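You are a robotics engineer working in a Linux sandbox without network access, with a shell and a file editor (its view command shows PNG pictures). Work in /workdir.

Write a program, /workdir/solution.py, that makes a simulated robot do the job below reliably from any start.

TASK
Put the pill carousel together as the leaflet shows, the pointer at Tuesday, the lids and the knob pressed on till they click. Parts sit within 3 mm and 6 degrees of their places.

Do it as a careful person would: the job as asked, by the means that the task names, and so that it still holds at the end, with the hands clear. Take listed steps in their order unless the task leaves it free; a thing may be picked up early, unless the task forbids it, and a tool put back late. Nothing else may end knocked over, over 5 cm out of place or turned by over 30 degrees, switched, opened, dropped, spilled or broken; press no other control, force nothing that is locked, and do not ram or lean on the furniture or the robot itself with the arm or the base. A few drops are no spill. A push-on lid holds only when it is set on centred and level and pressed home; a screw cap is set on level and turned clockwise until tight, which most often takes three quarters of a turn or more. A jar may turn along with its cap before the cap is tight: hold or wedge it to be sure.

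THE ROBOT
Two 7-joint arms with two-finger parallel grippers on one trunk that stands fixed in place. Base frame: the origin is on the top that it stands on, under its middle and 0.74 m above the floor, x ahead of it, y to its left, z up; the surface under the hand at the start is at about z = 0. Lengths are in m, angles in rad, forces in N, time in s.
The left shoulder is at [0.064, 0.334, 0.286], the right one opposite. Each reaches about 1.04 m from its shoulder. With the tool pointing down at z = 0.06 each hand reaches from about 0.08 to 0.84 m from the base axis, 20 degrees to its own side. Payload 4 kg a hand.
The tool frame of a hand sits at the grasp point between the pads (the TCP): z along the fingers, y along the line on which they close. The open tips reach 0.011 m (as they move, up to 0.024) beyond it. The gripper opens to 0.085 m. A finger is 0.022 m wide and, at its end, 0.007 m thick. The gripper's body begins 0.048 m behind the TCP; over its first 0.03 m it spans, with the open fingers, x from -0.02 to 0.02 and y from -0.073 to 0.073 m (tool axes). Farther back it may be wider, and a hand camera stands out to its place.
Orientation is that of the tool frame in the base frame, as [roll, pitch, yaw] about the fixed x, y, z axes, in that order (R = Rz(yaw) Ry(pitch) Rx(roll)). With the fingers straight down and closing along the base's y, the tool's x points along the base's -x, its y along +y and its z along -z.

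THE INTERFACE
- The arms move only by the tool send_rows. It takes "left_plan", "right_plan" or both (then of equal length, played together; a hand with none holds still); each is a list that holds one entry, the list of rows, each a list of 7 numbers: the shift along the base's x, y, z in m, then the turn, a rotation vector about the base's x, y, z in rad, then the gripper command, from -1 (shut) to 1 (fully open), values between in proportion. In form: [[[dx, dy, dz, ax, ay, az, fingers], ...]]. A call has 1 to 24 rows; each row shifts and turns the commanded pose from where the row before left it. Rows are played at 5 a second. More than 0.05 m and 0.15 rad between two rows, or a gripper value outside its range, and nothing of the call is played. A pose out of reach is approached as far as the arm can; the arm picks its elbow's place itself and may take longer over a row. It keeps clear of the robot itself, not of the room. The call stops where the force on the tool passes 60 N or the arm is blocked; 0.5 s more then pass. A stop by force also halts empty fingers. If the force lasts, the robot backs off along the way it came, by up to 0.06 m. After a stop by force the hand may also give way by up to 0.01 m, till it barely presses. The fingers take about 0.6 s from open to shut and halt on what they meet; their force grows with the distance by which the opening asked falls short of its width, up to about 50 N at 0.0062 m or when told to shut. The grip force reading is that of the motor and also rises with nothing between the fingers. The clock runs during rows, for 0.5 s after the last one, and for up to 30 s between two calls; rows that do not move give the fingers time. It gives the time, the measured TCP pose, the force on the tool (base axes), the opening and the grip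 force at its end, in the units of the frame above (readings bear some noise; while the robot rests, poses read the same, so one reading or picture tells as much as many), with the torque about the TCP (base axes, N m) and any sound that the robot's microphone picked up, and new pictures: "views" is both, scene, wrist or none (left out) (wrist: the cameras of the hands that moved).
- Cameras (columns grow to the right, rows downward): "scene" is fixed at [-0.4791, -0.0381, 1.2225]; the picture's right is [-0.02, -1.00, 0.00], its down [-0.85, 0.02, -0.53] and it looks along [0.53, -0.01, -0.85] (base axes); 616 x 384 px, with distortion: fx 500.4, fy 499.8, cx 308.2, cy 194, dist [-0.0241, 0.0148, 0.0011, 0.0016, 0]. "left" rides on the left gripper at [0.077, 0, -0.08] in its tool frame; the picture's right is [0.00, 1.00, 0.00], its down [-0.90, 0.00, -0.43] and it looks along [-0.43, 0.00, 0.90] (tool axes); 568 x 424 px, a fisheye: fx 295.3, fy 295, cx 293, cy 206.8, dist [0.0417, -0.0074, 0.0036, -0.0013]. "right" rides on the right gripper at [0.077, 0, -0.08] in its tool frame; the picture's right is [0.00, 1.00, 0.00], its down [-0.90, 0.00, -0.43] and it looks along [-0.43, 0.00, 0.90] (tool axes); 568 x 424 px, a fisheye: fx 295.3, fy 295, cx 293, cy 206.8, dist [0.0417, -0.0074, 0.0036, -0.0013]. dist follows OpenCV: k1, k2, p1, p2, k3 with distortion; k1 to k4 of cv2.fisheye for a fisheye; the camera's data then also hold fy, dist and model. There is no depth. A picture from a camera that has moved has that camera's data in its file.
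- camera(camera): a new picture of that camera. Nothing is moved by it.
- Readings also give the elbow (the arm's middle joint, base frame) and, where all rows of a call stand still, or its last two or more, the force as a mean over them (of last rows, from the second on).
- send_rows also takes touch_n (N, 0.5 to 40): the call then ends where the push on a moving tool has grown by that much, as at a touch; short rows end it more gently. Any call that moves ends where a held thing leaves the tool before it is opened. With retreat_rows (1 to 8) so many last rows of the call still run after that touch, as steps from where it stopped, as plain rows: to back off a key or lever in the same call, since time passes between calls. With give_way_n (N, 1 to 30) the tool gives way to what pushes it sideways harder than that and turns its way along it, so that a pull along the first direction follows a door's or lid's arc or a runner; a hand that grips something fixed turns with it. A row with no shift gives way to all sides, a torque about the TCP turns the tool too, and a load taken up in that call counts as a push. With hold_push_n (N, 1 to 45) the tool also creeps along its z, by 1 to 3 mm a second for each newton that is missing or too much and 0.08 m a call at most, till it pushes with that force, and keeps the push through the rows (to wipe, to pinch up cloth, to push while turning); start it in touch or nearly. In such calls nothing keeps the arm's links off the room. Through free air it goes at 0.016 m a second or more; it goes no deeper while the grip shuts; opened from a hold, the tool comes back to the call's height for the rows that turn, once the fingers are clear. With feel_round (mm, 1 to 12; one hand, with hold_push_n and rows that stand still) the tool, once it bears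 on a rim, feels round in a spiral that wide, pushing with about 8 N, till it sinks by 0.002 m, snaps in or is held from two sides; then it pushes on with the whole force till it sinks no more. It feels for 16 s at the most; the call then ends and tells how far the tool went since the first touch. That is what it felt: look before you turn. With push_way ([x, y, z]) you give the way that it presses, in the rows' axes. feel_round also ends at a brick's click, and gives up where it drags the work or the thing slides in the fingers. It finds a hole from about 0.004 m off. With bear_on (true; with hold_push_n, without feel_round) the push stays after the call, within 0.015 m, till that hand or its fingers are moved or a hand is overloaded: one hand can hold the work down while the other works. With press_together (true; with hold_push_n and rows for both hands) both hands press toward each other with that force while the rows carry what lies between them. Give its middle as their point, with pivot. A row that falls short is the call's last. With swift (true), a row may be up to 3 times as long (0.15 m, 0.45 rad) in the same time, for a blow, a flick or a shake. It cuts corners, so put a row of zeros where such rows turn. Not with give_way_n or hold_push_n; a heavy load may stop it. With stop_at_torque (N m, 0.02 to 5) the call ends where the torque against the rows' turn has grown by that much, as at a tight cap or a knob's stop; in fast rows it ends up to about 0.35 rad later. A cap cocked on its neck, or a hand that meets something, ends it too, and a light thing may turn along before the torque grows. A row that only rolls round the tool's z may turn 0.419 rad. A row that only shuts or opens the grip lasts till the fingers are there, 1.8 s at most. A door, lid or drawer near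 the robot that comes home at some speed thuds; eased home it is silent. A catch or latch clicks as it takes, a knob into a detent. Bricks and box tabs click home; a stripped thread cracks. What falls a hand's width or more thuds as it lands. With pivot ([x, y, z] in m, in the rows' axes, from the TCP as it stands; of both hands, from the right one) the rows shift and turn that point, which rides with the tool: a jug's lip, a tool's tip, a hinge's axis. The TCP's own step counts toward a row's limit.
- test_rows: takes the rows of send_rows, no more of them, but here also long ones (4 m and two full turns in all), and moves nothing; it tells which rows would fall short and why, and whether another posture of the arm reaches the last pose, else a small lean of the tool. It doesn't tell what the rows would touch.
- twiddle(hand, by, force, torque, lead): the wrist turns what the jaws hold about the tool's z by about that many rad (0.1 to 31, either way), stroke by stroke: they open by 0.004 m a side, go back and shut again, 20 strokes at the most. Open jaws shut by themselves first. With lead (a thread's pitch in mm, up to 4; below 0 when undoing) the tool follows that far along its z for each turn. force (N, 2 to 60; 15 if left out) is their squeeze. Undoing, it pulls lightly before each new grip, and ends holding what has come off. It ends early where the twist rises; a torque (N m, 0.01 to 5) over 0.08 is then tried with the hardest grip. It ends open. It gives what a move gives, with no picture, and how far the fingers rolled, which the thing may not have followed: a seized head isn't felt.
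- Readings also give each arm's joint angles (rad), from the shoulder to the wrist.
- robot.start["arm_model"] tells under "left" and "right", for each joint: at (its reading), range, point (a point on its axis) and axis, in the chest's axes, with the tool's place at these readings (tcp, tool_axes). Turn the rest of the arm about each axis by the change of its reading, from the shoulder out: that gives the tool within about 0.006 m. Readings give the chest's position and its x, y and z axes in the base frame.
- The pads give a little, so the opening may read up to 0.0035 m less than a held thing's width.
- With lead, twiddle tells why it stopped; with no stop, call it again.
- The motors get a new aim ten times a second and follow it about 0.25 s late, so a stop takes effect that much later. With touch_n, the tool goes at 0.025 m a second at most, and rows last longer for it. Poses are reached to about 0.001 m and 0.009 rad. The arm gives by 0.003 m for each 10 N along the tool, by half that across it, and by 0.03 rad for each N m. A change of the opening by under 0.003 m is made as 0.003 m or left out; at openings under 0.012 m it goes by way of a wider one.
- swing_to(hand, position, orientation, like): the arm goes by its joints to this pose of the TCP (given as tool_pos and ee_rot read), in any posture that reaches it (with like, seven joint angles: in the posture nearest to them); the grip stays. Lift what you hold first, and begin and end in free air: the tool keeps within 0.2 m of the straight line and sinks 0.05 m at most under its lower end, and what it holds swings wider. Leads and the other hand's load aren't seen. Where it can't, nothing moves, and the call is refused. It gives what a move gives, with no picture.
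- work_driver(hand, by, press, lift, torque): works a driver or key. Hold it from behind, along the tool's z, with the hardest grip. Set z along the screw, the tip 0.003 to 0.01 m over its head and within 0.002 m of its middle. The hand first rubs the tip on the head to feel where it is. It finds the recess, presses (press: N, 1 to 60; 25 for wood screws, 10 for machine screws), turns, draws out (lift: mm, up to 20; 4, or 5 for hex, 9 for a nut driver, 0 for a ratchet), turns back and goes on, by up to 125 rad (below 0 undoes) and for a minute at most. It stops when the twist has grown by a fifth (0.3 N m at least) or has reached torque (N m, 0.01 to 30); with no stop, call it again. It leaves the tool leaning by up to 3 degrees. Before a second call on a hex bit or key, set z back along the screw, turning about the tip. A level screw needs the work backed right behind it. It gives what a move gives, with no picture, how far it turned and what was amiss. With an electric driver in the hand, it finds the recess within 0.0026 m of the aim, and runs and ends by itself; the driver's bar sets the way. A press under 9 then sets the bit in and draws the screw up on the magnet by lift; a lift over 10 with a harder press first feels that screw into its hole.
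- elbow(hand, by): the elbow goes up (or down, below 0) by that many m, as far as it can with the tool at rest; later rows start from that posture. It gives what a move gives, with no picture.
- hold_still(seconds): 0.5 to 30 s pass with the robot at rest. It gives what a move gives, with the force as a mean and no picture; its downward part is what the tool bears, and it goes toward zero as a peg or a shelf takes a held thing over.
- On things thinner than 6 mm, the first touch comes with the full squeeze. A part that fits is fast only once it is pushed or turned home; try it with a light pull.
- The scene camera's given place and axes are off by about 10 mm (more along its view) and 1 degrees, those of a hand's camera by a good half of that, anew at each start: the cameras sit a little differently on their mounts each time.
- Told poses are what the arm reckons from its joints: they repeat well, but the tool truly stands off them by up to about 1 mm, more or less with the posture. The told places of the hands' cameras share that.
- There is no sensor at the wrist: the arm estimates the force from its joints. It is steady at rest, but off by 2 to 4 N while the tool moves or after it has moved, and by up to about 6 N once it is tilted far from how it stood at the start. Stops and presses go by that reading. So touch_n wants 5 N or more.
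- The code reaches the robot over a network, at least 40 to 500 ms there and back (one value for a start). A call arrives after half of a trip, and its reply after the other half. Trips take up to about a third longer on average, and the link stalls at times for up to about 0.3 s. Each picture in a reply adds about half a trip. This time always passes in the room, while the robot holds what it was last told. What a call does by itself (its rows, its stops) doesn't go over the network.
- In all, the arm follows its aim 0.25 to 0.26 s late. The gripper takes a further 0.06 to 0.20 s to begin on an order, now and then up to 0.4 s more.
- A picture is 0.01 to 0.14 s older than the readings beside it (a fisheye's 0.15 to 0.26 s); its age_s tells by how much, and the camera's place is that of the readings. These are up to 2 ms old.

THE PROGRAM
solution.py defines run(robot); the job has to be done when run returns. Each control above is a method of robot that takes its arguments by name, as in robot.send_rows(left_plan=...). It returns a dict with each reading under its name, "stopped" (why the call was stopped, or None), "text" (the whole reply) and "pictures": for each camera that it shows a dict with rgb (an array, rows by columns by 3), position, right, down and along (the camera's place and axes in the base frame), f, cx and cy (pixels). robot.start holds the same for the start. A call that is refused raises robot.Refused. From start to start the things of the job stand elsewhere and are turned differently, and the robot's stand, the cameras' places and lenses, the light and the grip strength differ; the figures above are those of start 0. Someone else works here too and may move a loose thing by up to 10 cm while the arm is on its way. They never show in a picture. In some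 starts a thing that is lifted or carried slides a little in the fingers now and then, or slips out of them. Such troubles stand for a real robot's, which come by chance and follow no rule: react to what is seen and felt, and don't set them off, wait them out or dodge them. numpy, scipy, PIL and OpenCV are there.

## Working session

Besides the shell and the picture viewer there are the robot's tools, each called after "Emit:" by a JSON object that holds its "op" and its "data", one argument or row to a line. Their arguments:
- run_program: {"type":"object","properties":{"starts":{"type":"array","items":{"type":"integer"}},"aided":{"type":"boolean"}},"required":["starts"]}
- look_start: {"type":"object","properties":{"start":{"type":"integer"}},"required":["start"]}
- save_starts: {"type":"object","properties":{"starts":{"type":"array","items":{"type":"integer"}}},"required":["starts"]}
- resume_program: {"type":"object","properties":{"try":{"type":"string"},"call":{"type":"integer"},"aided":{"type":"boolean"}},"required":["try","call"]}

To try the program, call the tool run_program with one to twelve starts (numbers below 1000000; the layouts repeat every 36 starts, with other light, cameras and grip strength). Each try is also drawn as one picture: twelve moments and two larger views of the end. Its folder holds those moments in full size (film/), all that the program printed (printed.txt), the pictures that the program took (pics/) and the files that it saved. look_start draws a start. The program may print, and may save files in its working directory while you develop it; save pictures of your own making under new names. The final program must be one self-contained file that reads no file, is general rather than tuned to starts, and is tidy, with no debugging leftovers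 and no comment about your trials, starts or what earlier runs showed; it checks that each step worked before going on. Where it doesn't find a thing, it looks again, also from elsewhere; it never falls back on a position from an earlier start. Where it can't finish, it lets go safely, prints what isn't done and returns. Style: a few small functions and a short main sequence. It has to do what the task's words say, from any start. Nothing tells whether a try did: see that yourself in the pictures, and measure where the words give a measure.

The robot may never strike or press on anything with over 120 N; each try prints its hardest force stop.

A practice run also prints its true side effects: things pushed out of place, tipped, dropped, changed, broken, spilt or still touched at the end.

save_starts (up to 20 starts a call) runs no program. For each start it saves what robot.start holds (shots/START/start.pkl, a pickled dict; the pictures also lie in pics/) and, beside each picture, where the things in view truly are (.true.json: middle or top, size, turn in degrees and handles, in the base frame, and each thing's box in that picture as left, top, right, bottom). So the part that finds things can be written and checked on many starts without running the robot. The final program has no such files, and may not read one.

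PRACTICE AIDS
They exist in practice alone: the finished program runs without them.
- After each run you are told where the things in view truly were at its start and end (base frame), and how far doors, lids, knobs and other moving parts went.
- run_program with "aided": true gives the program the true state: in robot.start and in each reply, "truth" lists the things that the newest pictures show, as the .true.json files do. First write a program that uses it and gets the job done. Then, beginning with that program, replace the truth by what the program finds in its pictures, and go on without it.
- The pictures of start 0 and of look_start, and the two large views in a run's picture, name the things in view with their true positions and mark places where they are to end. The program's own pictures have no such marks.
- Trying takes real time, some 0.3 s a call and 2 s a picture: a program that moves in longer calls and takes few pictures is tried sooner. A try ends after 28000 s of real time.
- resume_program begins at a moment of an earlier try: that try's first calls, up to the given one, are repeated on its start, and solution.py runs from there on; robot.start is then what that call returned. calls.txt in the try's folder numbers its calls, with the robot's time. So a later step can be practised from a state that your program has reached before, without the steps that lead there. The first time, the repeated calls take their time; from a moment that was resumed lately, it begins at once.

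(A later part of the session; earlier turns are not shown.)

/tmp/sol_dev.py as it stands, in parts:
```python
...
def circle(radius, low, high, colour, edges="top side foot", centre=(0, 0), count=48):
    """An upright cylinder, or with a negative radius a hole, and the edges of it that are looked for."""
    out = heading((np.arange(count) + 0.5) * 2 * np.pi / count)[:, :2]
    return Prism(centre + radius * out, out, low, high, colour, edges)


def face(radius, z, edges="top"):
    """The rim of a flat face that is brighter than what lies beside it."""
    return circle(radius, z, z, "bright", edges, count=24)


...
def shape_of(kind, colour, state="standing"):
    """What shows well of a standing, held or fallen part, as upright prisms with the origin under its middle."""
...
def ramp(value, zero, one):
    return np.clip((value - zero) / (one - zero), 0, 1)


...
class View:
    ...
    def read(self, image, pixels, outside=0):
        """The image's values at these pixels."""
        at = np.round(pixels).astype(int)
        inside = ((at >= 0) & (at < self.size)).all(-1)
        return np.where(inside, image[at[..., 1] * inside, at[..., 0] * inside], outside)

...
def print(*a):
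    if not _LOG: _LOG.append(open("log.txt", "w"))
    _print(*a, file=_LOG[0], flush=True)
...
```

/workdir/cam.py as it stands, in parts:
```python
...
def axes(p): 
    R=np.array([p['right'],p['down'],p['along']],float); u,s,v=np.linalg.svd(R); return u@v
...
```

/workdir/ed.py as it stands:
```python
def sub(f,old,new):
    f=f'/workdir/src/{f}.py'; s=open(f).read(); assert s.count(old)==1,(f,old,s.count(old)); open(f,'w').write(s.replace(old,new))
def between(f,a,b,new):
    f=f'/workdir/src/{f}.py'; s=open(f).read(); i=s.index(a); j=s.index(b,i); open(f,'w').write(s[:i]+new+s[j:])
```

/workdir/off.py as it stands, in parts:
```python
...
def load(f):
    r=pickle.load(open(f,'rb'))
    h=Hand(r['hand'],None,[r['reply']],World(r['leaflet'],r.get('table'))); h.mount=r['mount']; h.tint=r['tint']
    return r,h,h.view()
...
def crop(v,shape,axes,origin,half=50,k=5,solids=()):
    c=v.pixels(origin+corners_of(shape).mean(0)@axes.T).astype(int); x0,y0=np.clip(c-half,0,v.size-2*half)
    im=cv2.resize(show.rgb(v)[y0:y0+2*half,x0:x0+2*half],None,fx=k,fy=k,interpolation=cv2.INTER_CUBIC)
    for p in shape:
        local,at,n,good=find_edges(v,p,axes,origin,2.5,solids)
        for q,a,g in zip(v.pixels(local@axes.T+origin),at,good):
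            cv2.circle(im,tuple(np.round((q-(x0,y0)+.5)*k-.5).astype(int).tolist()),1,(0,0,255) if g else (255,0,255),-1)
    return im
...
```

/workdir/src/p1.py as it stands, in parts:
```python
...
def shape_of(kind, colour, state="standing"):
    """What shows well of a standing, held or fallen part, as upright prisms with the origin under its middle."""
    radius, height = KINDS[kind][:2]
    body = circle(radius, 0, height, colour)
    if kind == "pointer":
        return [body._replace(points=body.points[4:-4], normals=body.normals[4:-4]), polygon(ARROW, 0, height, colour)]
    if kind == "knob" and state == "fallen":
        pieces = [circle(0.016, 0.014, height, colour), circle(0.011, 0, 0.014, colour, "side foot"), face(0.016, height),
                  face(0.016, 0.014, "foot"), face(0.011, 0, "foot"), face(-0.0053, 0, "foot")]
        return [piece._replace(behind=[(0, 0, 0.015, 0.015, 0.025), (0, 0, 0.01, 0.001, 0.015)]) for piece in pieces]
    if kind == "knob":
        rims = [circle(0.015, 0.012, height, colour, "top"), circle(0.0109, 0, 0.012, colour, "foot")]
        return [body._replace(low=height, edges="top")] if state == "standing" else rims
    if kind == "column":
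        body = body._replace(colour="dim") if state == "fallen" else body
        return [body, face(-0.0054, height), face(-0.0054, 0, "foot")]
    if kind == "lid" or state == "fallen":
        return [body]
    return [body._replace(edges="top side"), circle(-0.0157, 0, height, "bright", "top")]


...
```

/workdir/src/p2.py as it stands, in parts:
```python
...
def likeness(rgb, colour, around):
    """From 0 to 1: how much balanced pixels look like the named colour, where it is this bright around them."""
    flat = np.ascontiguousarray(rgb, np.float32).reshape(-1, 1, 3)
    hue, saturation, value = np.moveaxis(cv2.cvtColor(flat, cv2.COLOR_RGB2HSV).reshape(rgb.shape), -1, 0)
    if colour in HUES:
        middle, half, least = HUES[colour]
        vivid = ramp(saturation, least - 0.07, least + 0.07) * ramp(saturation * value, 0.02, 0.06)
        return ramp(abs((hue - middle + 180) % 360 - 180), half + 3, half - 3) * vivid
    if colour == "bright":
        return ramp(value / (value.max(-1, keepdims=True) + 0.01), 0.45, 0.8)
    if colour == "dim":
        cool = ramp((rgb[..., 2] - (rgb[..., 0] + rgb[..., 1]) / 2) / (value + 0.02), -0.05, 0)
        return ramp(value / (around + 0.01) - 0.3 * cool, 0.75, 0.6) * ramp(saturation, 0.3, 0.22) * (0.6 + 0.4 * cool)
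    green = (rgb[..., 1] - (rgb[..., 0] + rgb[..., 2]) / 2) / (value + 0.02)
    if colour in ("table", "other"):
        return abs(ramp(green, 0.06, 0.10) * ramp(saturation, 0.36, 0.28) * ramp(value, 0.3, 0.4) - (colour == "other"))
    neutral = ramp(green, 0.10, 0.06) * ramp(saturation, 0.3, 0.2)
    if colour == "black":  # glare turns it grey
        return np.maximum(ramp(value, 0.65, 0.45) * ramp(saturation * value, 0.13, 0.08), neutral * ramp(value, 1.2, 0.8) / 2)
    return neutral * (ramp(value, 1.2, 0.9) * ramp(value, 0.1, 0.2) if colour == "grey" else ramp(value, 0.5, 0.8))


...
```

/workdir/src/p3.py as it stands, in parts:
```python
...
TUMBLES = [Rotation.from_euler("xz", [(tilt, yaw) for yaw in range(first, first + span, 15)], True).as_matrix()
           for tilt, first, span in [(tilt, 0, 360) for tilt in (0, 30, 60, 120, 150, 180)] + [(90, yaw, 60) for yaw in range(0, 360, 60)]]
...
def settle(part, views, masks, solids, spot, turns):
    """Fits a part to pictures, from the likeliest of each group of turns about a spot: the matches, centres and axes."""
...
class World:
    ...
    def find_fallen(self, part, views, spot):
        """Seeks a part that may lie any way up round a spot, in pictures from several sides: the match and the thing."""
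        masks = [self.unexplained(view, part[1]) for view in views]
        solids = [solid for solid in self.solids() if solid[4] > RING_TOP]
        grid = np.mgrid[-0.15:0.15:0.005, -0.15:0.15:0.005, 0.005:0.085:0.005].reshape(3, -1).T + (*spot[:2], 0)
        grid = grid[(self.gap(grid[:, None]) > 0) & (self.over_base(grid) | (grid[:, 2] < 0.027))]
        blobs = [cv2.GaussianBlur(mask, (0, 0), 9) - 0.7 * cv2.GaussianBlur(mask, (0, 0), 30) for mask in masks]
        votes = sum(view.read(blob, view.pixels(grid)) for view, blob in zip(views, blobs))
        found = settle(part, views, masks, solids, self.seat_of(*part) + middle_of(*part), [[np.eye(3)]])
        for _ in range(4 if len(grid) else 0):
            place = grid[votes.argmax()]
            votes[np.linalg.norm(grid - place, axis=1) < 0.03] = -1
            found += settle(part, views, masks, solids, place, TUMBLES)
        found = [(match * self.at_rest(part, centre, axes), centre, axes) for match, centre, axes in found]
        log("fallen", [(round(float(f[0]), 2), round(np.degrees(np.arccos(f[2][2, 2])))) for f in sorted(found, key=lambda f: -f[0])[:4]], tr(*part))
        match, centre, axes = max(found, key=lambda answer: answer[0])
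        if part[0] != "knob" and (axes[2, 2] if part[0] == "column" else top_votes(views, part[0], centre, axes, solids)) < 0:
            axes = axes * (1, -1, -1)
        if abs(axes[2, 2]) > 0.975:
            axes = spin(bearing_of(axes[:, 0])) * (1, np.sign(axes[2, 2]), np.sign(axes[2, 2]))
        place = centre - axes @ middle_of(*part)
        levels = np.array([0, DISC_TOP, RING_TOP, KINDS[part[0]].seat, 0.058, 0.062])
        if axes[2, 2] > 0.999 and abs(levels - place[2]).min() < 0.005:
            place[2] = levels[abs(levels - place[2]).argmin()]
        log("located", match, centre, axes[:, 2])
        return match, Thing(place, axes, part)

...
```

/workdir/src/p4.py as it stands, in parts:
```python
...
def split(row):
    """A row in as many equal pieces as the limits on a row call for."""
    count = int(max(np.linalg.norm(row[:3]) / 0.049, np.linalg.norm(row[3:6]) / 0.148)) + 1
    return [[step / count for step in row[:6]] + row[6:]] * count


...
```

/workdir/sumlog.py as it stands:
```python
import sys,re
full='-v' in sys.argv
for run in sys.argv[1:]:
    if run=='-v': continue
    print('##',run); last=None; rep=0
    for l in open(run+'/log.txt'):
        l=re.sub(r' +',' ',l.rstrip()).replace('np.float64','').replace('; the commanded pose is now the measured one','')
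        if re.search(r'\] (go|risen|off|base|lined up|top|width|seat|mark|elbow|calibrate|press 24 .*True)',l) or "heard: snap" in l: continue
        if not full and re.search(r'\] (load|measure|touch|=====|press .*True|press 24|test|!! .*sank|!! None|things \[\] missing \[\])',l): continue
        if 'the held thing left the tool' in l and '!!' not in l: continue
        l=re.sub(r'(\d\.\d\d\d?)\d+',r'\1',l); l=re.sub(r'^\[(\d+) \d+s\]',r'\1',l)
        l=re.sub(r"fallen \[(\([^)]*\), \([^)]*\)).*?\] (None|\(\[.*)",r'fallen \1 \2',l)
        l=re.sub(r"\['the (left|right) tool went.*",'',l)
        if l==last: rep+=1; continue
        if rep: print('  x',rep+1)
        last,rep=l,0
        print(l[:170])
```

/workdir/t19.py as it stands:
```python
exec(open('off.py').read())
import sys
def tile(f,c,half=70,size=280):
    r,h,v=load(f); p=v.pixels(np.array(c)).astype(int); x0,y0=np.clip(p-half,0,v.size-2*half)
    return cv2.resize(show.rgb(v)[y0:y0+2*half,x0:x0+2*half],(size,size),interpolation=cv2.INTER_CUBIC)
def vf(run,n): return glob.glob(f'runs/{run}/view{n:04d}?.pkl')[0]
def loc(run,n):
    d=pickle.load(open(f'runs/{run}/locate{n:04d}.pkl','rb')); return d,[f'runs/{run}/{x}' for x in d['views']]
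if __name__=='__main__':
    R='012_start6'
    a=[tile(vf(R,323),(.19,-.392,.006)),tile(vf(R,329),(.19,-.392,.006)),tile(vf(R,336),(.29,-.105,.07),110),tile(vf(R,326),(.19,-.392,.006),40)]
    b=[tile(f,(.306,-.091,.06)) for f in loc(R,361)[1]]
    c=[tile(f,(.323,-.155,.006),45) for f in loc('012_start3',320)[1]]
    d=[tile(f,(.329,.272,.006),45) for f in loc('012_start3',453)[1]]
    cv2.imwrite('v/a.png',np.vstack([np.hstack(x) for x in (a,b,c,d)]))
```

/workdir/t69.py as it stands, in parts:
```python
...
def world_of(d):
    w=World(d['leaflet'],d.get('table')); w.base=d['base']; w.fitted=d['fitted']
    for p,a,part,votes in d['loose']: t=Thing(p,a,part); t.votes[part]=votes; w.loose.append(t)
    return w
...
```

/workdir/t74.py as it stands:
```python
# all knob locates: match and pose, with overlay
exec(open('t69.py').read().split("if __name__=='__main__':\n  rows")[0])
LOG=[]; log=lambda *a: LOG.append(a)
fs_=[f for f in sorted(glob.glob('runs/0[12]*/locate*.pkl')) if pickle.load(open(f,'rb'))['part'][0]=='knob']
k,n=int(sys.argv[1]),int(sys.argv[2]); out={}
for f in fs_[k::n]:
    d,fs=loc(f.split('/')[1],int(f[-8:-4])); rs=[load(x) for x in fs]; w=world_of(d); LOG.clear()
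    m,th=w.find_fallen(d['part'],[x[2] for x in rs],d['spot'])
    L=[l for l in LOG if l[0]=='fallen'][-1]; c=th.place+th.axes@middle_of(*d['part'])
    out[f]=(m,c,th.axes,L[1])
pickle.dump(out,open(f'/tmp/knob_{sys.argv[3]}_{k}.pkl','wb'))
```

```bash
cd /workdir; grep -h DROP runs/026_*/log.txt | awk '{print $4}' | sort | uniq -c; for s in 60 63 64 68; do echo "## $s"; python3 sumlog.py runs/026_start$s | tac | sed '/DROP/q' | tac | cut -c1-150 | head -14; done
```

```text
      4 ('column',
     24 ('lid',
      8 ('pointer',
      7 ('pot',
## 60
436 DROP ('lid', 'red') r 0.06 z 0.09
466 fallen (0.52, 94), (0.49, 87) ([0.18, 0.09, 0.03], [0.01, 0.06], -147.0, 90)
466 located 0.523 [0.182 0.09 0.038] [ 0.525 -0.847 -0.067]
486 fallen (0.54, 90), (0.53, 90) ([0.18, 0.09, 0.03], [0.01, 0.06], -147.0, 90)
486 located 0.53 [0.183 0.095 0.038] [ 0.54 -0.841 -0. ]
red lid: there is no way to it
  x 5
504 fallen (0.81, 91), (0.8, 90) ([0.18, 0.09, 0.03], [0.01, 0.06], -147.0, 90)
504 located 0.80 [0.181 0.094 0.03 ] [ 0.546 -0.837 0.009]
red lid: there is no way to it
  x 6
530 fallen (0.58, 90), (0.57, 91) ([0.18, 0.09, 0.03], [0.01, 0.06], -147.0, 90)
530 located 0.578 [0.181 0.094 0.037] [ 0.558 -0.829 0.007]
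red lid: there is no way to it
## 63
843 DROP ('pointer', 'black') r 0.03 z 0.12
858 fallen (0.38, 88), (0.38, 51) ([0.25, 0.02, 0.02], [0.01, 0.04], 26.0, 163)
858 located 0.383 [0.269 0.013 0.018] [-0.015 -0.999 0.037]
black pointer: there is no way to it
  x 2
black pointer: it has to be taken another way
black pointer: it is not where it was
908 fallen (0.5, 30), (0.5, 33) ([0.25, 0.02, 0.02], [0.01, 0.04], 26.0, 163)
908 located 0.501 [0.252 0.028 0.02 ] [-0.493 0.056 -0.867]
black pointer: there is no way to it
934 fallen (0.41, 26), (0.38, 167) ([0.25, 0.02, 0.02], [0.01, 0.04], 26.0, 163)
934 located 0.412 [0.253 0.028 0.028] [-0.404 0.150 -0.902]
black pointer: there is no way to it
  x 6
## 64
525 DROP ('pointer', 'black') r 0.07 z 0.12
544 fallen (0.73, 3), (0.73, 2) ([0.37, -0.08, 0.00], [0.0, 0.00], 89.0, 0)
544 located 0.72 [ 0.373 -0.086 0.004] [ 0. -0. 1.]
559 fallen (0.74, 4), (0.73, 1) ([0.37, -0.08, 0.00], [0.0, 0.00], 89.0, 0)
559 located 0.736 [ 0.373 -0.085 0.004] [ 0. -0. 1.]
black pointer: there is no way to it
  x 5
574 fallen (0.75, 175), (0.75, 5) ([0.37, -0.08, 0.00], [0.0, 0.00], 89.0, 0)
574 located 0.746 [ 0.373 -0.085 0.004] [ 0. -0. 1.]
black pointer: there is no way to it
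  x 6
590 fallen (0.72, 6), (0.72, 7) ([0.37, -0.08, 0.00], [0.0, 0.00], 89.0, 0)
590 located 0.717 [ 0.373 -0.085 0.004] [ 0. -0. 1.]
black pointer: there is no way to it
## 68
991 DROP ('pointer', 'black') r 0.00 z 0.12
1021 fallen (0.31, 73), (0.3, 107) ([0.20, 0.05, 0.02], [0.01, 0.02], 38.0, 180)
1021 located 0.305 [0.197 0.061 0.021] [-0.039 0.953 0.300]
black pointer: there is no way to it
  x 5
1083 fallen (0.38, 24), (0.25, 18) ([0.20, 0.05, 0.02], [0.01, 0.02], 38.0, 180)
1083 located 0.383 [0.203 0.050 0.022] [-0.247 -0.318 -0.915]
black pointer: there is no way to it
  x 6
1127 fallen (0.5, 10), (0.5, 12) ([0.20, 0.05, 0.02], [0.01, 0.02], 38.0, 180)
1127 located 0.503 [0.203 0.049 0.020] [-0. -0. -1.]
black pointer: there is no way to it
  x 2
Stopped: the black pointer could not be fitted. Not fitted: black pointer, white knob.
```

```bash
cd /workdir && python3 sumlog.py runs/026_start66 | awk '/DROP .*lid/{f=1} f' | grep -v "^[0-9]* fallen" | cut -c1-130 | head -40
```

```text
524 DROP ('lid', 'green') r 0.04 z 0.09
544 located 0.313 [0.230 0.082 0.045] [-0.349 0.891 -0.289]
565 located 0.331 [0.231 0.080 0.048] [0. 0. 1.]
green lid: the fingers missed it
626 located 0.364 [0.231 0.079 0.046] [-0.140 -0.988 0.052]
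green lid: it has to be taken another way
  x 2
green lid: the fingers missed it
696 located 0.343 [0.231 0.080 0.045] [ 0.074 0.997 -0.017]
766 located 0.281 [0.452 0.264 0.019] [-0.07 0.390 -0.917]
783 located 0.264 [0.465 0.285 0.018] [-0.465 -0.868 -0.173]
802 located 0.273 [0.452 0.263 0.019] [-0.068 0.441 -0.894]
824 located 0.321 [0.463 0.28 0.016] [ 0.245 0.167 -0.954]
842 located 0.308 [0.46 0.284 0.016] [-0.595 -0.802 0.034]
green lid: it is not where it was
865 located 0.331 [0.464 0.281 0.017] [-0.327 0.639 -0.695]
881 located 0.334 [0.453 0.26 0.019] [ 0.403 0.898 -0.17 ]
900 located 0.353 [0.453 0.262 0.019] [-0.495 -0.853 0.159]
918 located 0.280 [0.463 0.283 0.017] [-0.275 -0.960 0.037]
935 located 0.305 [0.454 0.26 0.018] [-0.17 -0.280 -0.944]
955 located 0.287 [0.468 0.282 0.019] [-0.618 -0.756 -0.211]
989 located 0.34 [0.391 0.365 0.027] [ 0.852 -0.121 0.507]
1006 located 0.383 [0.393 0.36 0.012] [ 0.310 -0.354 0.882]
1023 located 0.363 [0.395 0.362 0.011] [-0.261 0.095 0.960]
1047 located 0.319 [0.392 0.374 0.021] [ 0.05 -0.998 0.006]
green lid: it is not where it was
1065 located 0.298 [0.392 0.360 0.025] [0.849 0.012 0.527]
1086 located 0.476 [0.393 0.364 0.010] [ 0. -0. 1.]
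1105 located 0.453 [0.392 0.363 0.011] [ 0. -0. 1.]
green lid: the fingers missed it
1128 located 0.413 [0.392 0.361 0.012] [ 0.292 -0.157 0.943]
1146 located 0.437 [0.392 0.362 0.010] [0. 0. 1.]
1165 located 0.271 [0.394 0.351 0.020] [-0.502 0.864 0.024]
1180 located 0.479 [0.392 0.362 0.010] [0. 0. 1.]
green lid: the fingers missed it
1203 located 0.31 [0.391 0.36 0.011] [-0.122 -0.506 0.853]
1221 located 0.376 [0.391 0.36 0.011] [0.201 0.256 0.945]
1238 located 0.301 [0.391 0.363 0.027] [ 0.561 -0.752 0.343]
1260 located 0.346 [0.393 0.362 0.009] [-0.148 -0.196 0.969]
1283 located 0.326 [0.393 0.363 0.028] [-0.734 -0.57 0.365]
```

```bash
cd /workdir && python3 - <<'E'
from ed import *
sub('p2','''    return neutral * (ramp(value, 1.2, 0.9) * ramp(value, 0.1, 0.2) if colour == "grey" else ramp(value, 0.5, 0.8))''',
'''    if colour == "grey":
        return neutral * ramp(value, 1.2, 0.9) * ramp(value, 0.1, 0.2)
    return neutral * (ramp(value, 0.2, 0.35) if colour == "shaded white" else ramp(value, 0.5, 0.8))''')
sub('p1','''        pieces = [circle(0.016, 0.014, height, colour), circle(0.011, 0, 0.014, colour, "side foot"), face(0.016, height),
                  face(0.016, 0.014, "foot"), face(0.011, 0, "foot"), face(-0.0053, 0, "foot")]''',
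'''        pieces = [circle(0.016, 0.014, height, "shaded white"), circle(0.011, 0, 0.014, "shaded white", "side foot"),
                  face(0.016, height), face(0.016, 0.014, "foot"), face(0.011, 0, "foot"), face(-0.0053, 0, "foot")]''')
E
(python3 t74.py 0 2 A & sleep 2; python3 t74.py 1 2 A; wait)
cat > t75.py <<'E'
import pickle,sys,numpy as np
R=[{**pickle.load(open(f'/tmp/knob_{t}_0.pkl','rb')),**pickle.load(open(f'/tmp/knob_{t}_1.pkl','rb'))} for t in sys.argv[1:]]
for f in sorted(R[0]):
    print(f[5:-4].replace('_start','/').replace('locate',''),' | '.join('%.2f t%3.0f 2nd %.2f/%d %s'%(r[f][0],np.degrees(np.arccos(r[f][2][2,2])),*r[f][3][1],'' if np.linalg.norm(r[f][1]-R[0][f][1])<.006 else 'moved %.3f'%np.linalg.norm(r[f][1]-R[0][f][1])) for r in R))
E
python3 t75.py old A
```

```text
013/6/0966 0.12 t 98 2nd 0.11/165  | 0.11 t 66 2nd 0.10/101 
013/6/0986 0.69 t180 2nd 0.35/59  | 0.70 t180 2nd 0.35/61 
013/6/1024 0.67 t180 2nd 0.32/52  | 0.68 t180 2nd 0.65/178 
013/6/1043 0.64 t180 2nd 0.45/54  | 0.64 t180 2nd 0.46/55 
013/6/1071 0.00 t  0 2nd 0.00/0  | 0.00 t  0 2nd 0.00/0 
021/0/0698 0.70 t  0 2nd 0.68/4  | 0.75 tnan 2nd 0.74/3 
021/0/0790 0.16 t 92 2nd 0.12/96  | 0.16 t 87 2nd 0.15/88 moved 0.007
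021/0/0815 0.50 t 69 2nd 0.39/29  | 0.54 t 68 2nd 0.36/8 
021/0/0850 0.71 t  0 2nd 0.69/2  | 0.73 t  0 2nd 0.72/2 
021/3/0615 0.63 t180 2nd 0.63/177  | 0.65 t180 2nd 0.65/178 
021/3/0629 0.65 t180 2nd 0.35/65  | 0.65 t180 2nd 0.64/179 
021/3/0659 0.47 t 97 2nd 0.47/94  | 0.47 t 94 2nd 0.45/94 
021/3/0674 0.48 t 93 2nd 0.48/95  | 0.52 t 94 2nd 0.49/95 
021/3/0691 0.34 t  0 2nd 0.32/146  | 0.52 t 94 2nd 0.36/3 
021/3/0723 0.60 t  0 2nd 0.56/3  | 0.61 tnan 2nd 0.59/3 
021/34/0996 0.61 t  0 2nd 0.59/1  | 0.68 t  0 2nd 0.66/0 
021/35/0986 0.19 t103 2nd 0.18/103  | 0.20 t107 2nd 0.18/127 moved 0.017
021/35/1018 0.62 t180 2nd 0.60/178  | 0.61 t180 2nd 0.61/178 
021/35/1049 0.54 t 94 2nd 0.53/93  | 0.54 t 93 2nd 0.54/94 
021/35/1064 0.57 t 95 2nd 0.35/6  | 0.58 t 95 2nd 0.34/4 
021/35/1098 0.60 t  0 2nd 0.40/24  | 0.63 t  0 2nd 0.38/25 
021/4/0573 0.50 t 96 2nd 0.28/34  | 0.50 t 97 2nd 0.29/137 
021/4/0587 0.41 t 95 2nd 0.31/24  | 0.40 t 94 2nd 0.34/27 
021/4/0603 0.44 t 93 2nd 0.26/147  | 0.45 t 94 2nd 0.24/153 
021/4/0625 0.42 t 95 2nd 0.27/13  | 0.42 t 94 2nd 0.26/13 
021/4/0640 0.19 t 98 2nd 0.16/61  | 0.19 t 93 2nd 0.15/115 moved 0.007
021/4/0649 0.55 t 94 2nd 0.54/92  | 0.54 t 94 2nd 0.44/74 
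021/4/0685 0.42 t 23 2nd 0.38/24  | 0.48 t 47 2nd 0.45/22 
021/4/0706 0.56 t  0 2nd 0.35/27  | 0.57 t  0 2nd 0.35/27 
021/4/0746 0.58 t  0 2nd 0.40/25  | 0.58 tnan 2nd 0.39/24 
021/6/0543 0.63 t180 2nd 0.62/179  | 0.64 t180 2nd 0.62/179 
021/6/0556 0.64 t180 2nd 0.63/179  | 0.64 t180 2nd 0.64/179 
021/6/0586 0.40 t 94 2nd 0.29/18  | 0.43 t 94 2nd 0.34/9 
021/6/0602 0.47 t 96 2nd 0.44/94  | 0.51 t 95 2nd 0.48/94 
021/6/0619 0.49 t 94 2nd 0.31/49  | 0.51 t 93 2nd 0.31/46 
021/6/0650 0.46 t  0 2nd 0.42/29  | 0.50 t  0 2nd 0.43/29 
021/6/0666 0.60 t  0 2nd 0.40/22  | 0.62 t  0 2nd 0.46/11 
023/21/0709 0.17 t 41 2nd 0.17/15  | 0.17 t 95 2nd 0.16/16 moved 0.069
023/21/0749 0.21 t 83 2nd 0.18/125  | 0.26 t 84 2nd 0.20/71 
023/21/0837 0.18 t  0 2nd 0.17/7  | 0.19 t123 2nd 0.18/6 moved 0.009
023/21/0887 0.21 t 82 2nd 0.21/86  | 0.23 t 89 2nd 0.20/88 
023/21/0964 0.17 t 69 2nd 0.16/66  | 0.19 t 92 2nd 0.19/66 moved 0.007
023/34/0813 0.17 t 37 2nd 0.15/86  | 0.22 t 81 2nd 0.20/9 moved 0.006
023/34/0918 0.18 t 87 2nd 0.17/91  | 0.19 t 80 2nd 0.18/76 
023/34/1068 0.11 t165 2nd 0.10/133  | 0.16 t 83 2nd 0.13/90 moved 0.011
023/34/1105 0.18 t 78 2nd 0.18/126  | 0.17 t 77 2nd 0.17/73 
023/34/1118 0.22 t 83 2nd 0.19/79  | 0.24 t 93 2nd 0.22/77 moved 0.007
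023/34/1132 0.21 t 56 2nd 0.19/176  | 0.21 t 62 2nd 0.21/173 
023/35/0652 0.23 t104 2nd 0.23/102  | 0.34 t 95 2nd 0.21/104 moved 0.084
023/35/0763 0.10 t 94 2nd 0.06/116  | 0.11 t123 2nd 0.11/63 moved 0.013
023/35/0897 0.18 t 81 2nd 0.17/159  | 0.22 t143 2nd 0.21/28 
025/48/0502 0.65 tnan 2nd 0.64/2  | 0.67 t  0 2nd 0.66/4 
025/59/0559 0.27 t 78 2nd 0.26/72  | 0.29 t 98 2nd 0.26/96 moved 0.011
025/59/0589 0.20 t113 2nd 0.19/101  | 0.22 t 76 2nd 0.21/106 moved 0.006
025/59/0607 0.28 t 26 2nd 0.25/157  | 0.28 t 30 2nd 0.26/157 
025/59/0625 0.51 t 97 2nd 0.27/19  | 0.53 t 97 2nd 0.31/5 
025/59/0655 0.31 t 33 2nd 0.29/115  | 0.30 t 33 2nd 0.26/69 
025/59/0673 0.51 t 95 2nd 0.26/28  | 0.50 t 95 2nd 0.26/68 
025/59/0690 0.27 t 54 2nd 0.25/144  | 0.36 t 86 2nd 0.26/54 
025/59/0732 0.59 tnan 2nd 0.42/24  | 0.64 t  0 2nd 0.43/22 /workdir/t75.py:4: RuntimeWarning: invalid value encountered in arccos
  print(f[5:-4].replace('_start','/').replace('locate',''),' | '.join('%.2f t%3.0f 2nd %.2f/%d %s'%(r[f][0],np.degrees(np.arccos(r[f][2][2,2])),*r[f][3][1],'' if np.linalg.norm(r[f][1]-R[0][f][1])<.006 else 'moved %.3f'%np.linalg.norm(r[f][1]-R[0][f][1])) for r in R))
```

```bash
cd /workdir && cat > t76.py <<'E'
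exec(open('t69.py').read().split("if __name__=='__main__':\n  rows")[0])
rows=[]
for a in sys.argv[1:]:
    run,n=a.split(':'); d,fs=loc(run,int(n)); rs=[load(x) for x in fs]; w=world_of(d)
    m,th=w.find_fallen(d['part'],[x[2] for x in rs],d['spot']); print(run,n,m,th.axes[:,2])
    ims=[crop(x[2],shape_of(*d['part'],'fallen'),th.axes,th.place,half=50,k=3) for x in rs]; rows.append(np.hstack(ims+[ims[0]*0]*(4-len(ims))))
cv2.imwrite('v/t76.png',np.vstack(rows))
E
python3 t76.py 025_start59:607 025_start59:655 025_start59:690
```

```text
025_start59 607 0.2751548071109921 [0.4618 0.1889 0.8666]
025_start59 655 0.29995644473869415 [-0.4768  0.2486  0.8431]
025_start59 690 0.3601330518722534 [ 0.0399 -0.9966  0.0723]
```

View /workdir/v/t76.png

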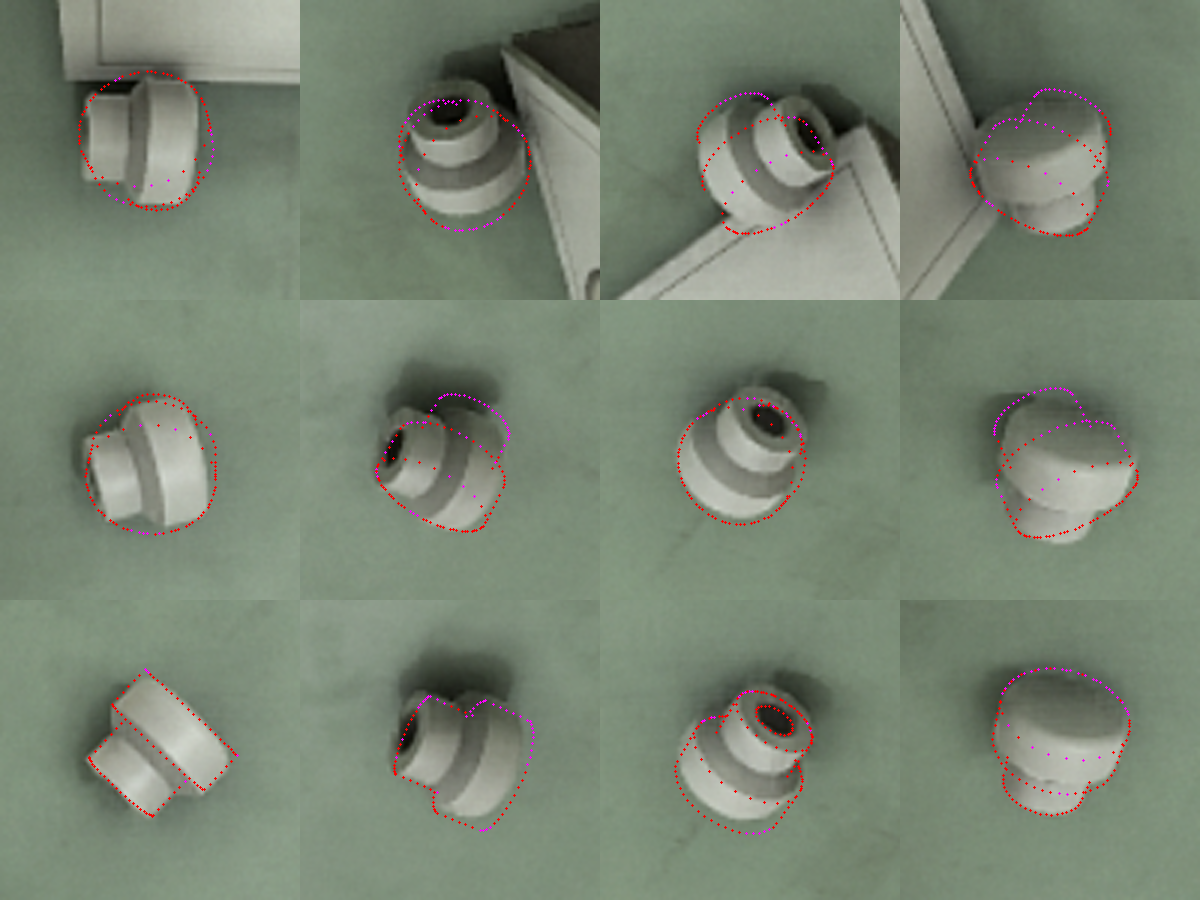

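```bash
cd /workdir && python3 - <<'E'
from ed import *
sub('p1','''        pieces = [circle(0.016, 0.014, height, "shaded white"), circle(0.011, 0, 0.014, "shaded white", "side foot"),
                  face(0.016, height), face(0.016, 0.014, "foot"), face(0.011, 0, "foot"), face(-0.0053, 0, "foot")]''',
'''        pieces = [circle(0.016, 0.0155, height, "shaded white"), circle(0.011, 0, 0.012, "shaded white", "side foot"),
                  face(0.016, height), face(0.011, 0, "foot"), face(-0.0053, 0, "foot")]''')
sub('p1','behind=[(0, 0, 0.015, 0.015, 0.025), (0, 0, 0.01, 0.001, 0.015)]','behind=[(0, 0, 0.015, 0.016, 0.025), (0, 0, 0.01, 0.001, 0.016)]')
sub('p3','''            found += settle(part, views, masks, solids, place, TUMBLES)
''','''            found += settle(part, views, masks, solids, place, TUMBLES)
        found += settle(part, views, masks, solids, max(found, key=lambda answer: answer[0])[1], TUMBLES)
''')
E
(python3 t74.py 0 2 B & sleep 2; python3 t74.py 1 2 B; wait); python3 t75.py A B 2>/dev/null
```

```text
013/6/0966 0.11 t 66 2nd 0.10/101  | 0.11 t164 2nd 0.11/65 moved 0.063
013/6/0986 0.70 t180 2nd 0.35/61  | 0.68 t180 2nd 0.67/180 
013/6/1024 0.68 t180 2nd 0.65/178  | 0.66 t180 2nd 0.66/180 
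013/6/1043 0.64 t180 2nd 0.46/55  | 0.64 t180 2nd 0.63/177 
013/6/1071 0.00 t  0 2nd 0.00/0  | 0.02 t103 2nd 0.00/0 moved 0.302
021/0/0698 0.75 tnan 2nd 0.74/3  | 0.76 t  0 2nd 0.75/2 
021/0/0790 0.16 t 87 2nd 0.15/88  | 0.18 t 89 2nd 0.16/85 
021/0/0815 0.54 t 68 2nd 0.36/8  | 0.57 t 65 2nd 0.56/66 
021/0/0850 0.73 t  0 2nd 0.72/2  | 0.72 t  0 2nd 0.65/4 
021/3/0615 0.65 t180 2nd 0.65/178  | 0.64 t180 2nd 0.63/177 
021/3/0629 0.65 t180 2nd 0.64/179  | 0.64 t180 2nd 0.62/179 
021/3/0659 0.47 t 94 2nd 0.45/94  | 0.49 t 94 2nd 0.49/94 
021/3/0674 0.52 t 94 2nd 0.49/95  | 0.51 t 94 2nd 0.49/94 
021/3/0691 0.52 t 94 2nd 0.36/3  | 0.54 t 93 2nd 0.53/93 
021/3/0723 0.61 tnan 2nd 0.59/3  | 0.60 t  0 2nd 0.59/3 
021/34/0996 0.68 t  0 2nd 0.66/0  | 0.62 tnan 2nd 0.61/0 
021/35/0986 0.20 t107 2nd 0.18/127  | 0.20 t 64 2nd 0.19/91 moved 0.013
021/35/1018 0.61 t180 2nd 0.61/178  | 0.61 t180 2nd 0.61/178 
021/35/1049 0.54 t 93 2nd 0.54/94  | 0.52 t 92 2nd 0.52/92 
021/35/1064 0.58 t 95 2nd 0.34/4  | 0.55 t 95 2nd 0.54/95 
021/35/1098 0.63 t  0 2nd 0.38/25  | 0.62 t  0 2nd 0.62/2 
021/4/0573 0.50 t 97 2nd 0.29/137  | 0.50 t 97 2nd 0.50/97 
021/4/0587 0.40 t 94 2nd 0.34/27  | 0.41 t 95 2nd 0.37/93 
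021/4/0603 0.45 t 94 2nd 0.24/153  | 0.45 t 95 2nd 0.44/95 
021/4/0625 0.42 t 94 2nd 0.26/13  | 0.45 t 93 2nd 0.44/95 
021/4/0640 0.19 t 93 2nd 0.15/115  | 0.22 t 95 2nd 0.19/79 
021/4/0649 0.54 t 94 2nd 0.44/74  | 0.60 t 93 2nd 0.60/95 
021/4/0685 0.48 t 47 2nd 0.45/22  | 0.48 t 45 2nd 0.39/22 
021/4/0706 0.57 t  0 2nd 0.35/27  | 0.55 t  0 2nd 0.55/1 
021/4/0746 0.58 tnan 2nd 0.39/24  | 0.58 t  0 2nd 0.58/2 
021/6/0543 0.64 t180 2nd 0.62/179  | 0.64 t180 2nd 0.63/178 
021/6/0556 0.64 t180 2nd 0.64/179  | 0.62 t180 2nd 0.62/180 
021/6/0586 0.43 t 94 2nd 0.34/9  | 0.42 t 92 2nd 0.42/92 
021/6/0602 0.51 t 95 2nd 0.48/94  | 0.47 t 94 2nd 0.46/93 
021/6/0619 0.51 t 93 2nd 0.31/46  | 0.50 t 93 2nd 0.48/93 
021/6/0650 0.50 t  0 2nd 0.43/29  | 0.46 t 23 2nd 0.44/22 
021/6/0666 0.62 t  0 2nd 0.46/11  | 0.63 t  0 2nd 0.61/1 
023/21/0709 0.17 t 95 2nd 0.16/16  | 0.17 t 40 2nd 0.17/13 moved 0.068
023/21/0749 0.26 t 84 2nd 0.20/71  | 0.27 t 83 2nd 0.25/89 
023/21/0837 0.19 t123 2nd 0.18/6  | 0.25 t118 2nd 0.23/117 
023/21/0887 0.23 t 89 2nd 0.20/88  | 0.20 t 77 2nd 0.20/74 
023/21/0964 0.19 t 92 2nd 0.19/66  | 0.19 t 96 2nd 0.19/95 
023/34/0813 0.22 t 81 2nd 0.20/9  | 0.17 t 94 2nd 0.17/55 moved 0.008
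023/34/0918 0.19 t 80 2nd 0.18/76  | 0.19 t 88 2nd 0.18/117 moved 0.052
023/34/1068 0.16 t 83 2nd 0.13/90  | 0.13 t 92 2nd 0.12/170 moved 0.006
023/34/1105 0.17 t 77 2nd 0.17/73  | 0.17 t 35 2nd 0.17/108 
023/34/1118 0.24 t 93 2nd 0.22/77  | 0.27 t 93 2nd 0.24/78 
023/34/1132 0.21 t 62 2nd 0.21/173  | 0.23 t 89 2nd 0.22/85 moved 0.065
023/35/0652 0.34 t 95 2nd 0.21/104  | 0.30 t 92 2nd 0.29/91 
023/35/0763 0.11 t123 2nd 0.11/63  | 0.14 t 74 2nd 0.12/109 moved 0.060
023/35/0897 0.22 t143 2nd 0.21/28  | 0.23 t107 2nd 0.23/20 
025/48/0502 0.67 t  0 2nd 0.66/4  | 0.66 t  0 2nd 0.66/3 
025/59/0559 0.29 t 98 2nd 0.26/96  | 0.28 t 83 2nd 0.27/74 moved 0.008
025/59/0589 0.22 t 76 2nd 0.21/106  | 0.24 t155 2nd 0.23/67 
025/59/0607 0.28 t 30 2nd 0.26/157  | 0.46 t 94 2nd 0.30/71 
025/59/0625 0.53 t 97 2nd 0.31/5  | 0.48 t 97 2nd 0.47/98 
025/59/0655 0.30 t 33 2nd 0.26/69  | 0.46 t 91 2nd 0.33/34 
025/59/0673 0.50 t 95 2nd 0.26/68  | 0.50 t 95 2nd 0.49/95 
025/59/0690 0.36 t 86 2nd 0.26/54  | 0.50 t 94 2nd 0.50/94 
025/59/0732 0.64 t  0 2nd 0.43/22  | 0.63 t  0 2nd 0.62/3 
```

```bash
cd /workdir && grep -h -B3 "is not where it was" runs/02[456]_start*/log.txt | grep -B1 "is not where" | grep -v "^--" | cut -c1-200 | head -40; grep -n "is not where" runs/024_start45/log.txt runs/025_start57/log.txt; awk '/===== lid green/{f=1} /===== lid yellow/{f=0} f' runs/024_start45/log.txt | head -14 | cut -c1-160
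```

```text
[380 588s] go right 0.3272 [ 0.1713 -0.4533  0.2964  1.0472  0.2   ] 0.2964
pink lid: it is not where it was
[253 453s] go right 0.0121 [ 0.3834 -0.3814  0.2964  6.0214  0.2   ] 0.2964
green lid: it is not where it was
[256 457s] go right 0.0086 [ 0.4398 -0.396   0.0941  6.0214  0.    ] 0.2967
green lid: it is not where it was
[114 189s] go left 0.1111 [0.3528 0.3051 0.2964 1.0472 0.2   ] 0.2964
green pot: it is not where it was
[287 465s] go right 0.0038 [ 0.3399 -0.3345  0.2964  0.      0.2   ] 0.2964
green lid: it is not where it was
[290 468s] go right 0.0017 [ 0.3984 -0.3345  0.0941  0.      0.    ] 0.2964
green lid: it is not where it was
[1188 1934s] measure [ 0.2227 -0.1795  0.0079] [0. 0. 0.] 0.0 ([0.219, -0.195, 0.005], [0.0, 0.009], 170.0, 180)
black pointer: it is not where it was
[1208 1970s] measure [ 0.2225 -0.1795  0.0078] [0. 0. 0.] 0.0 ([0.219, -0.195, 0.005], [0.0, 0.009], 170.0, 180)
black pointer: it is not where it was
[64 86s] go right 0.6704 [0.1002 0.1891 0.2729 1.309  0.45  ] 0.2729
grey column: it is not where it was
[71 99s] measure [0.1331 0.3132 0.    ] [0.0009 0.0019 0.    ] 0.4397 ([0.134, 0.315, 0.023], [0.0, 0.046], -92.0, 0)
grey column: it is not where it was
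[886 1322s] measure [0.2491 0.0176 0.0198] [0. 0. 0.] 0.0 ([0.252, 0.029, 0.028], [0.014, 0.042], 26.0, 163)
black pointer: it is not where it was
[850 1314s] measure [0.4618 0.281  0.0225] [ 0.007  0.002 -0.   ] 0.2241 ([0.731, -0.652, -0.734], [-0.74, -0.728], -152.0, 180)
green lid: it is not where it was
[1052 1648s] measure [0.3919 0.3661 0.0075] [ 0.0034 -0.0013 -0.    ] 0.2241 ([0.731, -0.652, -0.734], [-0.74, -0.728], -152.0, 180)
green lid: it is not where it was
[1292 2032s] measure [0.3904 0.3594 0.0059] [ 0.0002  0.0059 -0.    ] 0.2241 ([0.731, -0.652, -0.734], [-0.74, -0.728], -152.0, 180)
green lid: it is not where it was
runs/024_start45/log.txt:138:green lid: it is not where it was
runs/024_start45/log.txt:140:green lid: it is not where it was
runs/025_start57/log.txt:151:green lid: it is not where it was
runs/025_start57/log.txt:153:green lid: it is not where it was
[248 446s] ===== lid green
[249 446s] go right 0.1044 [ 0.4405 -0.3967  0.0941  6.0214  0.    ] 0.17
[253 453s] go right 0.0121 [ 0.3834 -0.3814  0.2964  6.0214  0.2   ] 0.2964
green lid: it is not where it was
[256 457s] go right 0.0086 [ 0.4398 -0.396   0.0941  6.0214  0.    ] 0.2967
green lid: it is not where it was
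[259 462s] go right 0.1369 [ 0.3885 -0.3664  0.1563  5.7596  0.2   ] 0.1563
[262 465s] go right -2.8984 [ 0.4744 -0.3614  0.1601  0.7854 -0.5   ] 0.1601
[266 472s] go right -2.9894 [ 0.4822 -0.4205  0.1601  5.7596 -0.5   ] 0.1603
[270 478s] go right -2.7873 [ 0.4153 -0.3536  0.1601  2.0944 -0.5   ] 0.1604
[274 486s] fallen [(0.87, 1), (0.87, 178), (0.86, 178), (0.86, 2)] ([0.441, -0.397, 0.006], [0.0, 0.012], -96.0, 0)
[274 486s] mark 1 0.9997 1.0 0.1397
[274 486s] mark 1 0.7445 1.0 0.1227
[274 486s] mark 1 0.7657 1.0 0.1102
```

```bash
cd /workdir && cat build.sh && wc -l src/*.py
```

```text
cd /workdir; cat src/p[1-9].py > solution.py; for f in "$@"; do cat src/$f.py >> solution.py; done; python3 -m py_compile solution.py; wc -l solution.py
   70 src/dev.py
   29 src/exp.py
   12 src/exp2.py
   30 src/exp3.py
  146 src/p1.py
  220 src/p2.py
  367 src/p3.py
  296 src/p4.py
  515 src/p5.py
   18 src/x.py
   18 src/x1.py
 1721 total
```

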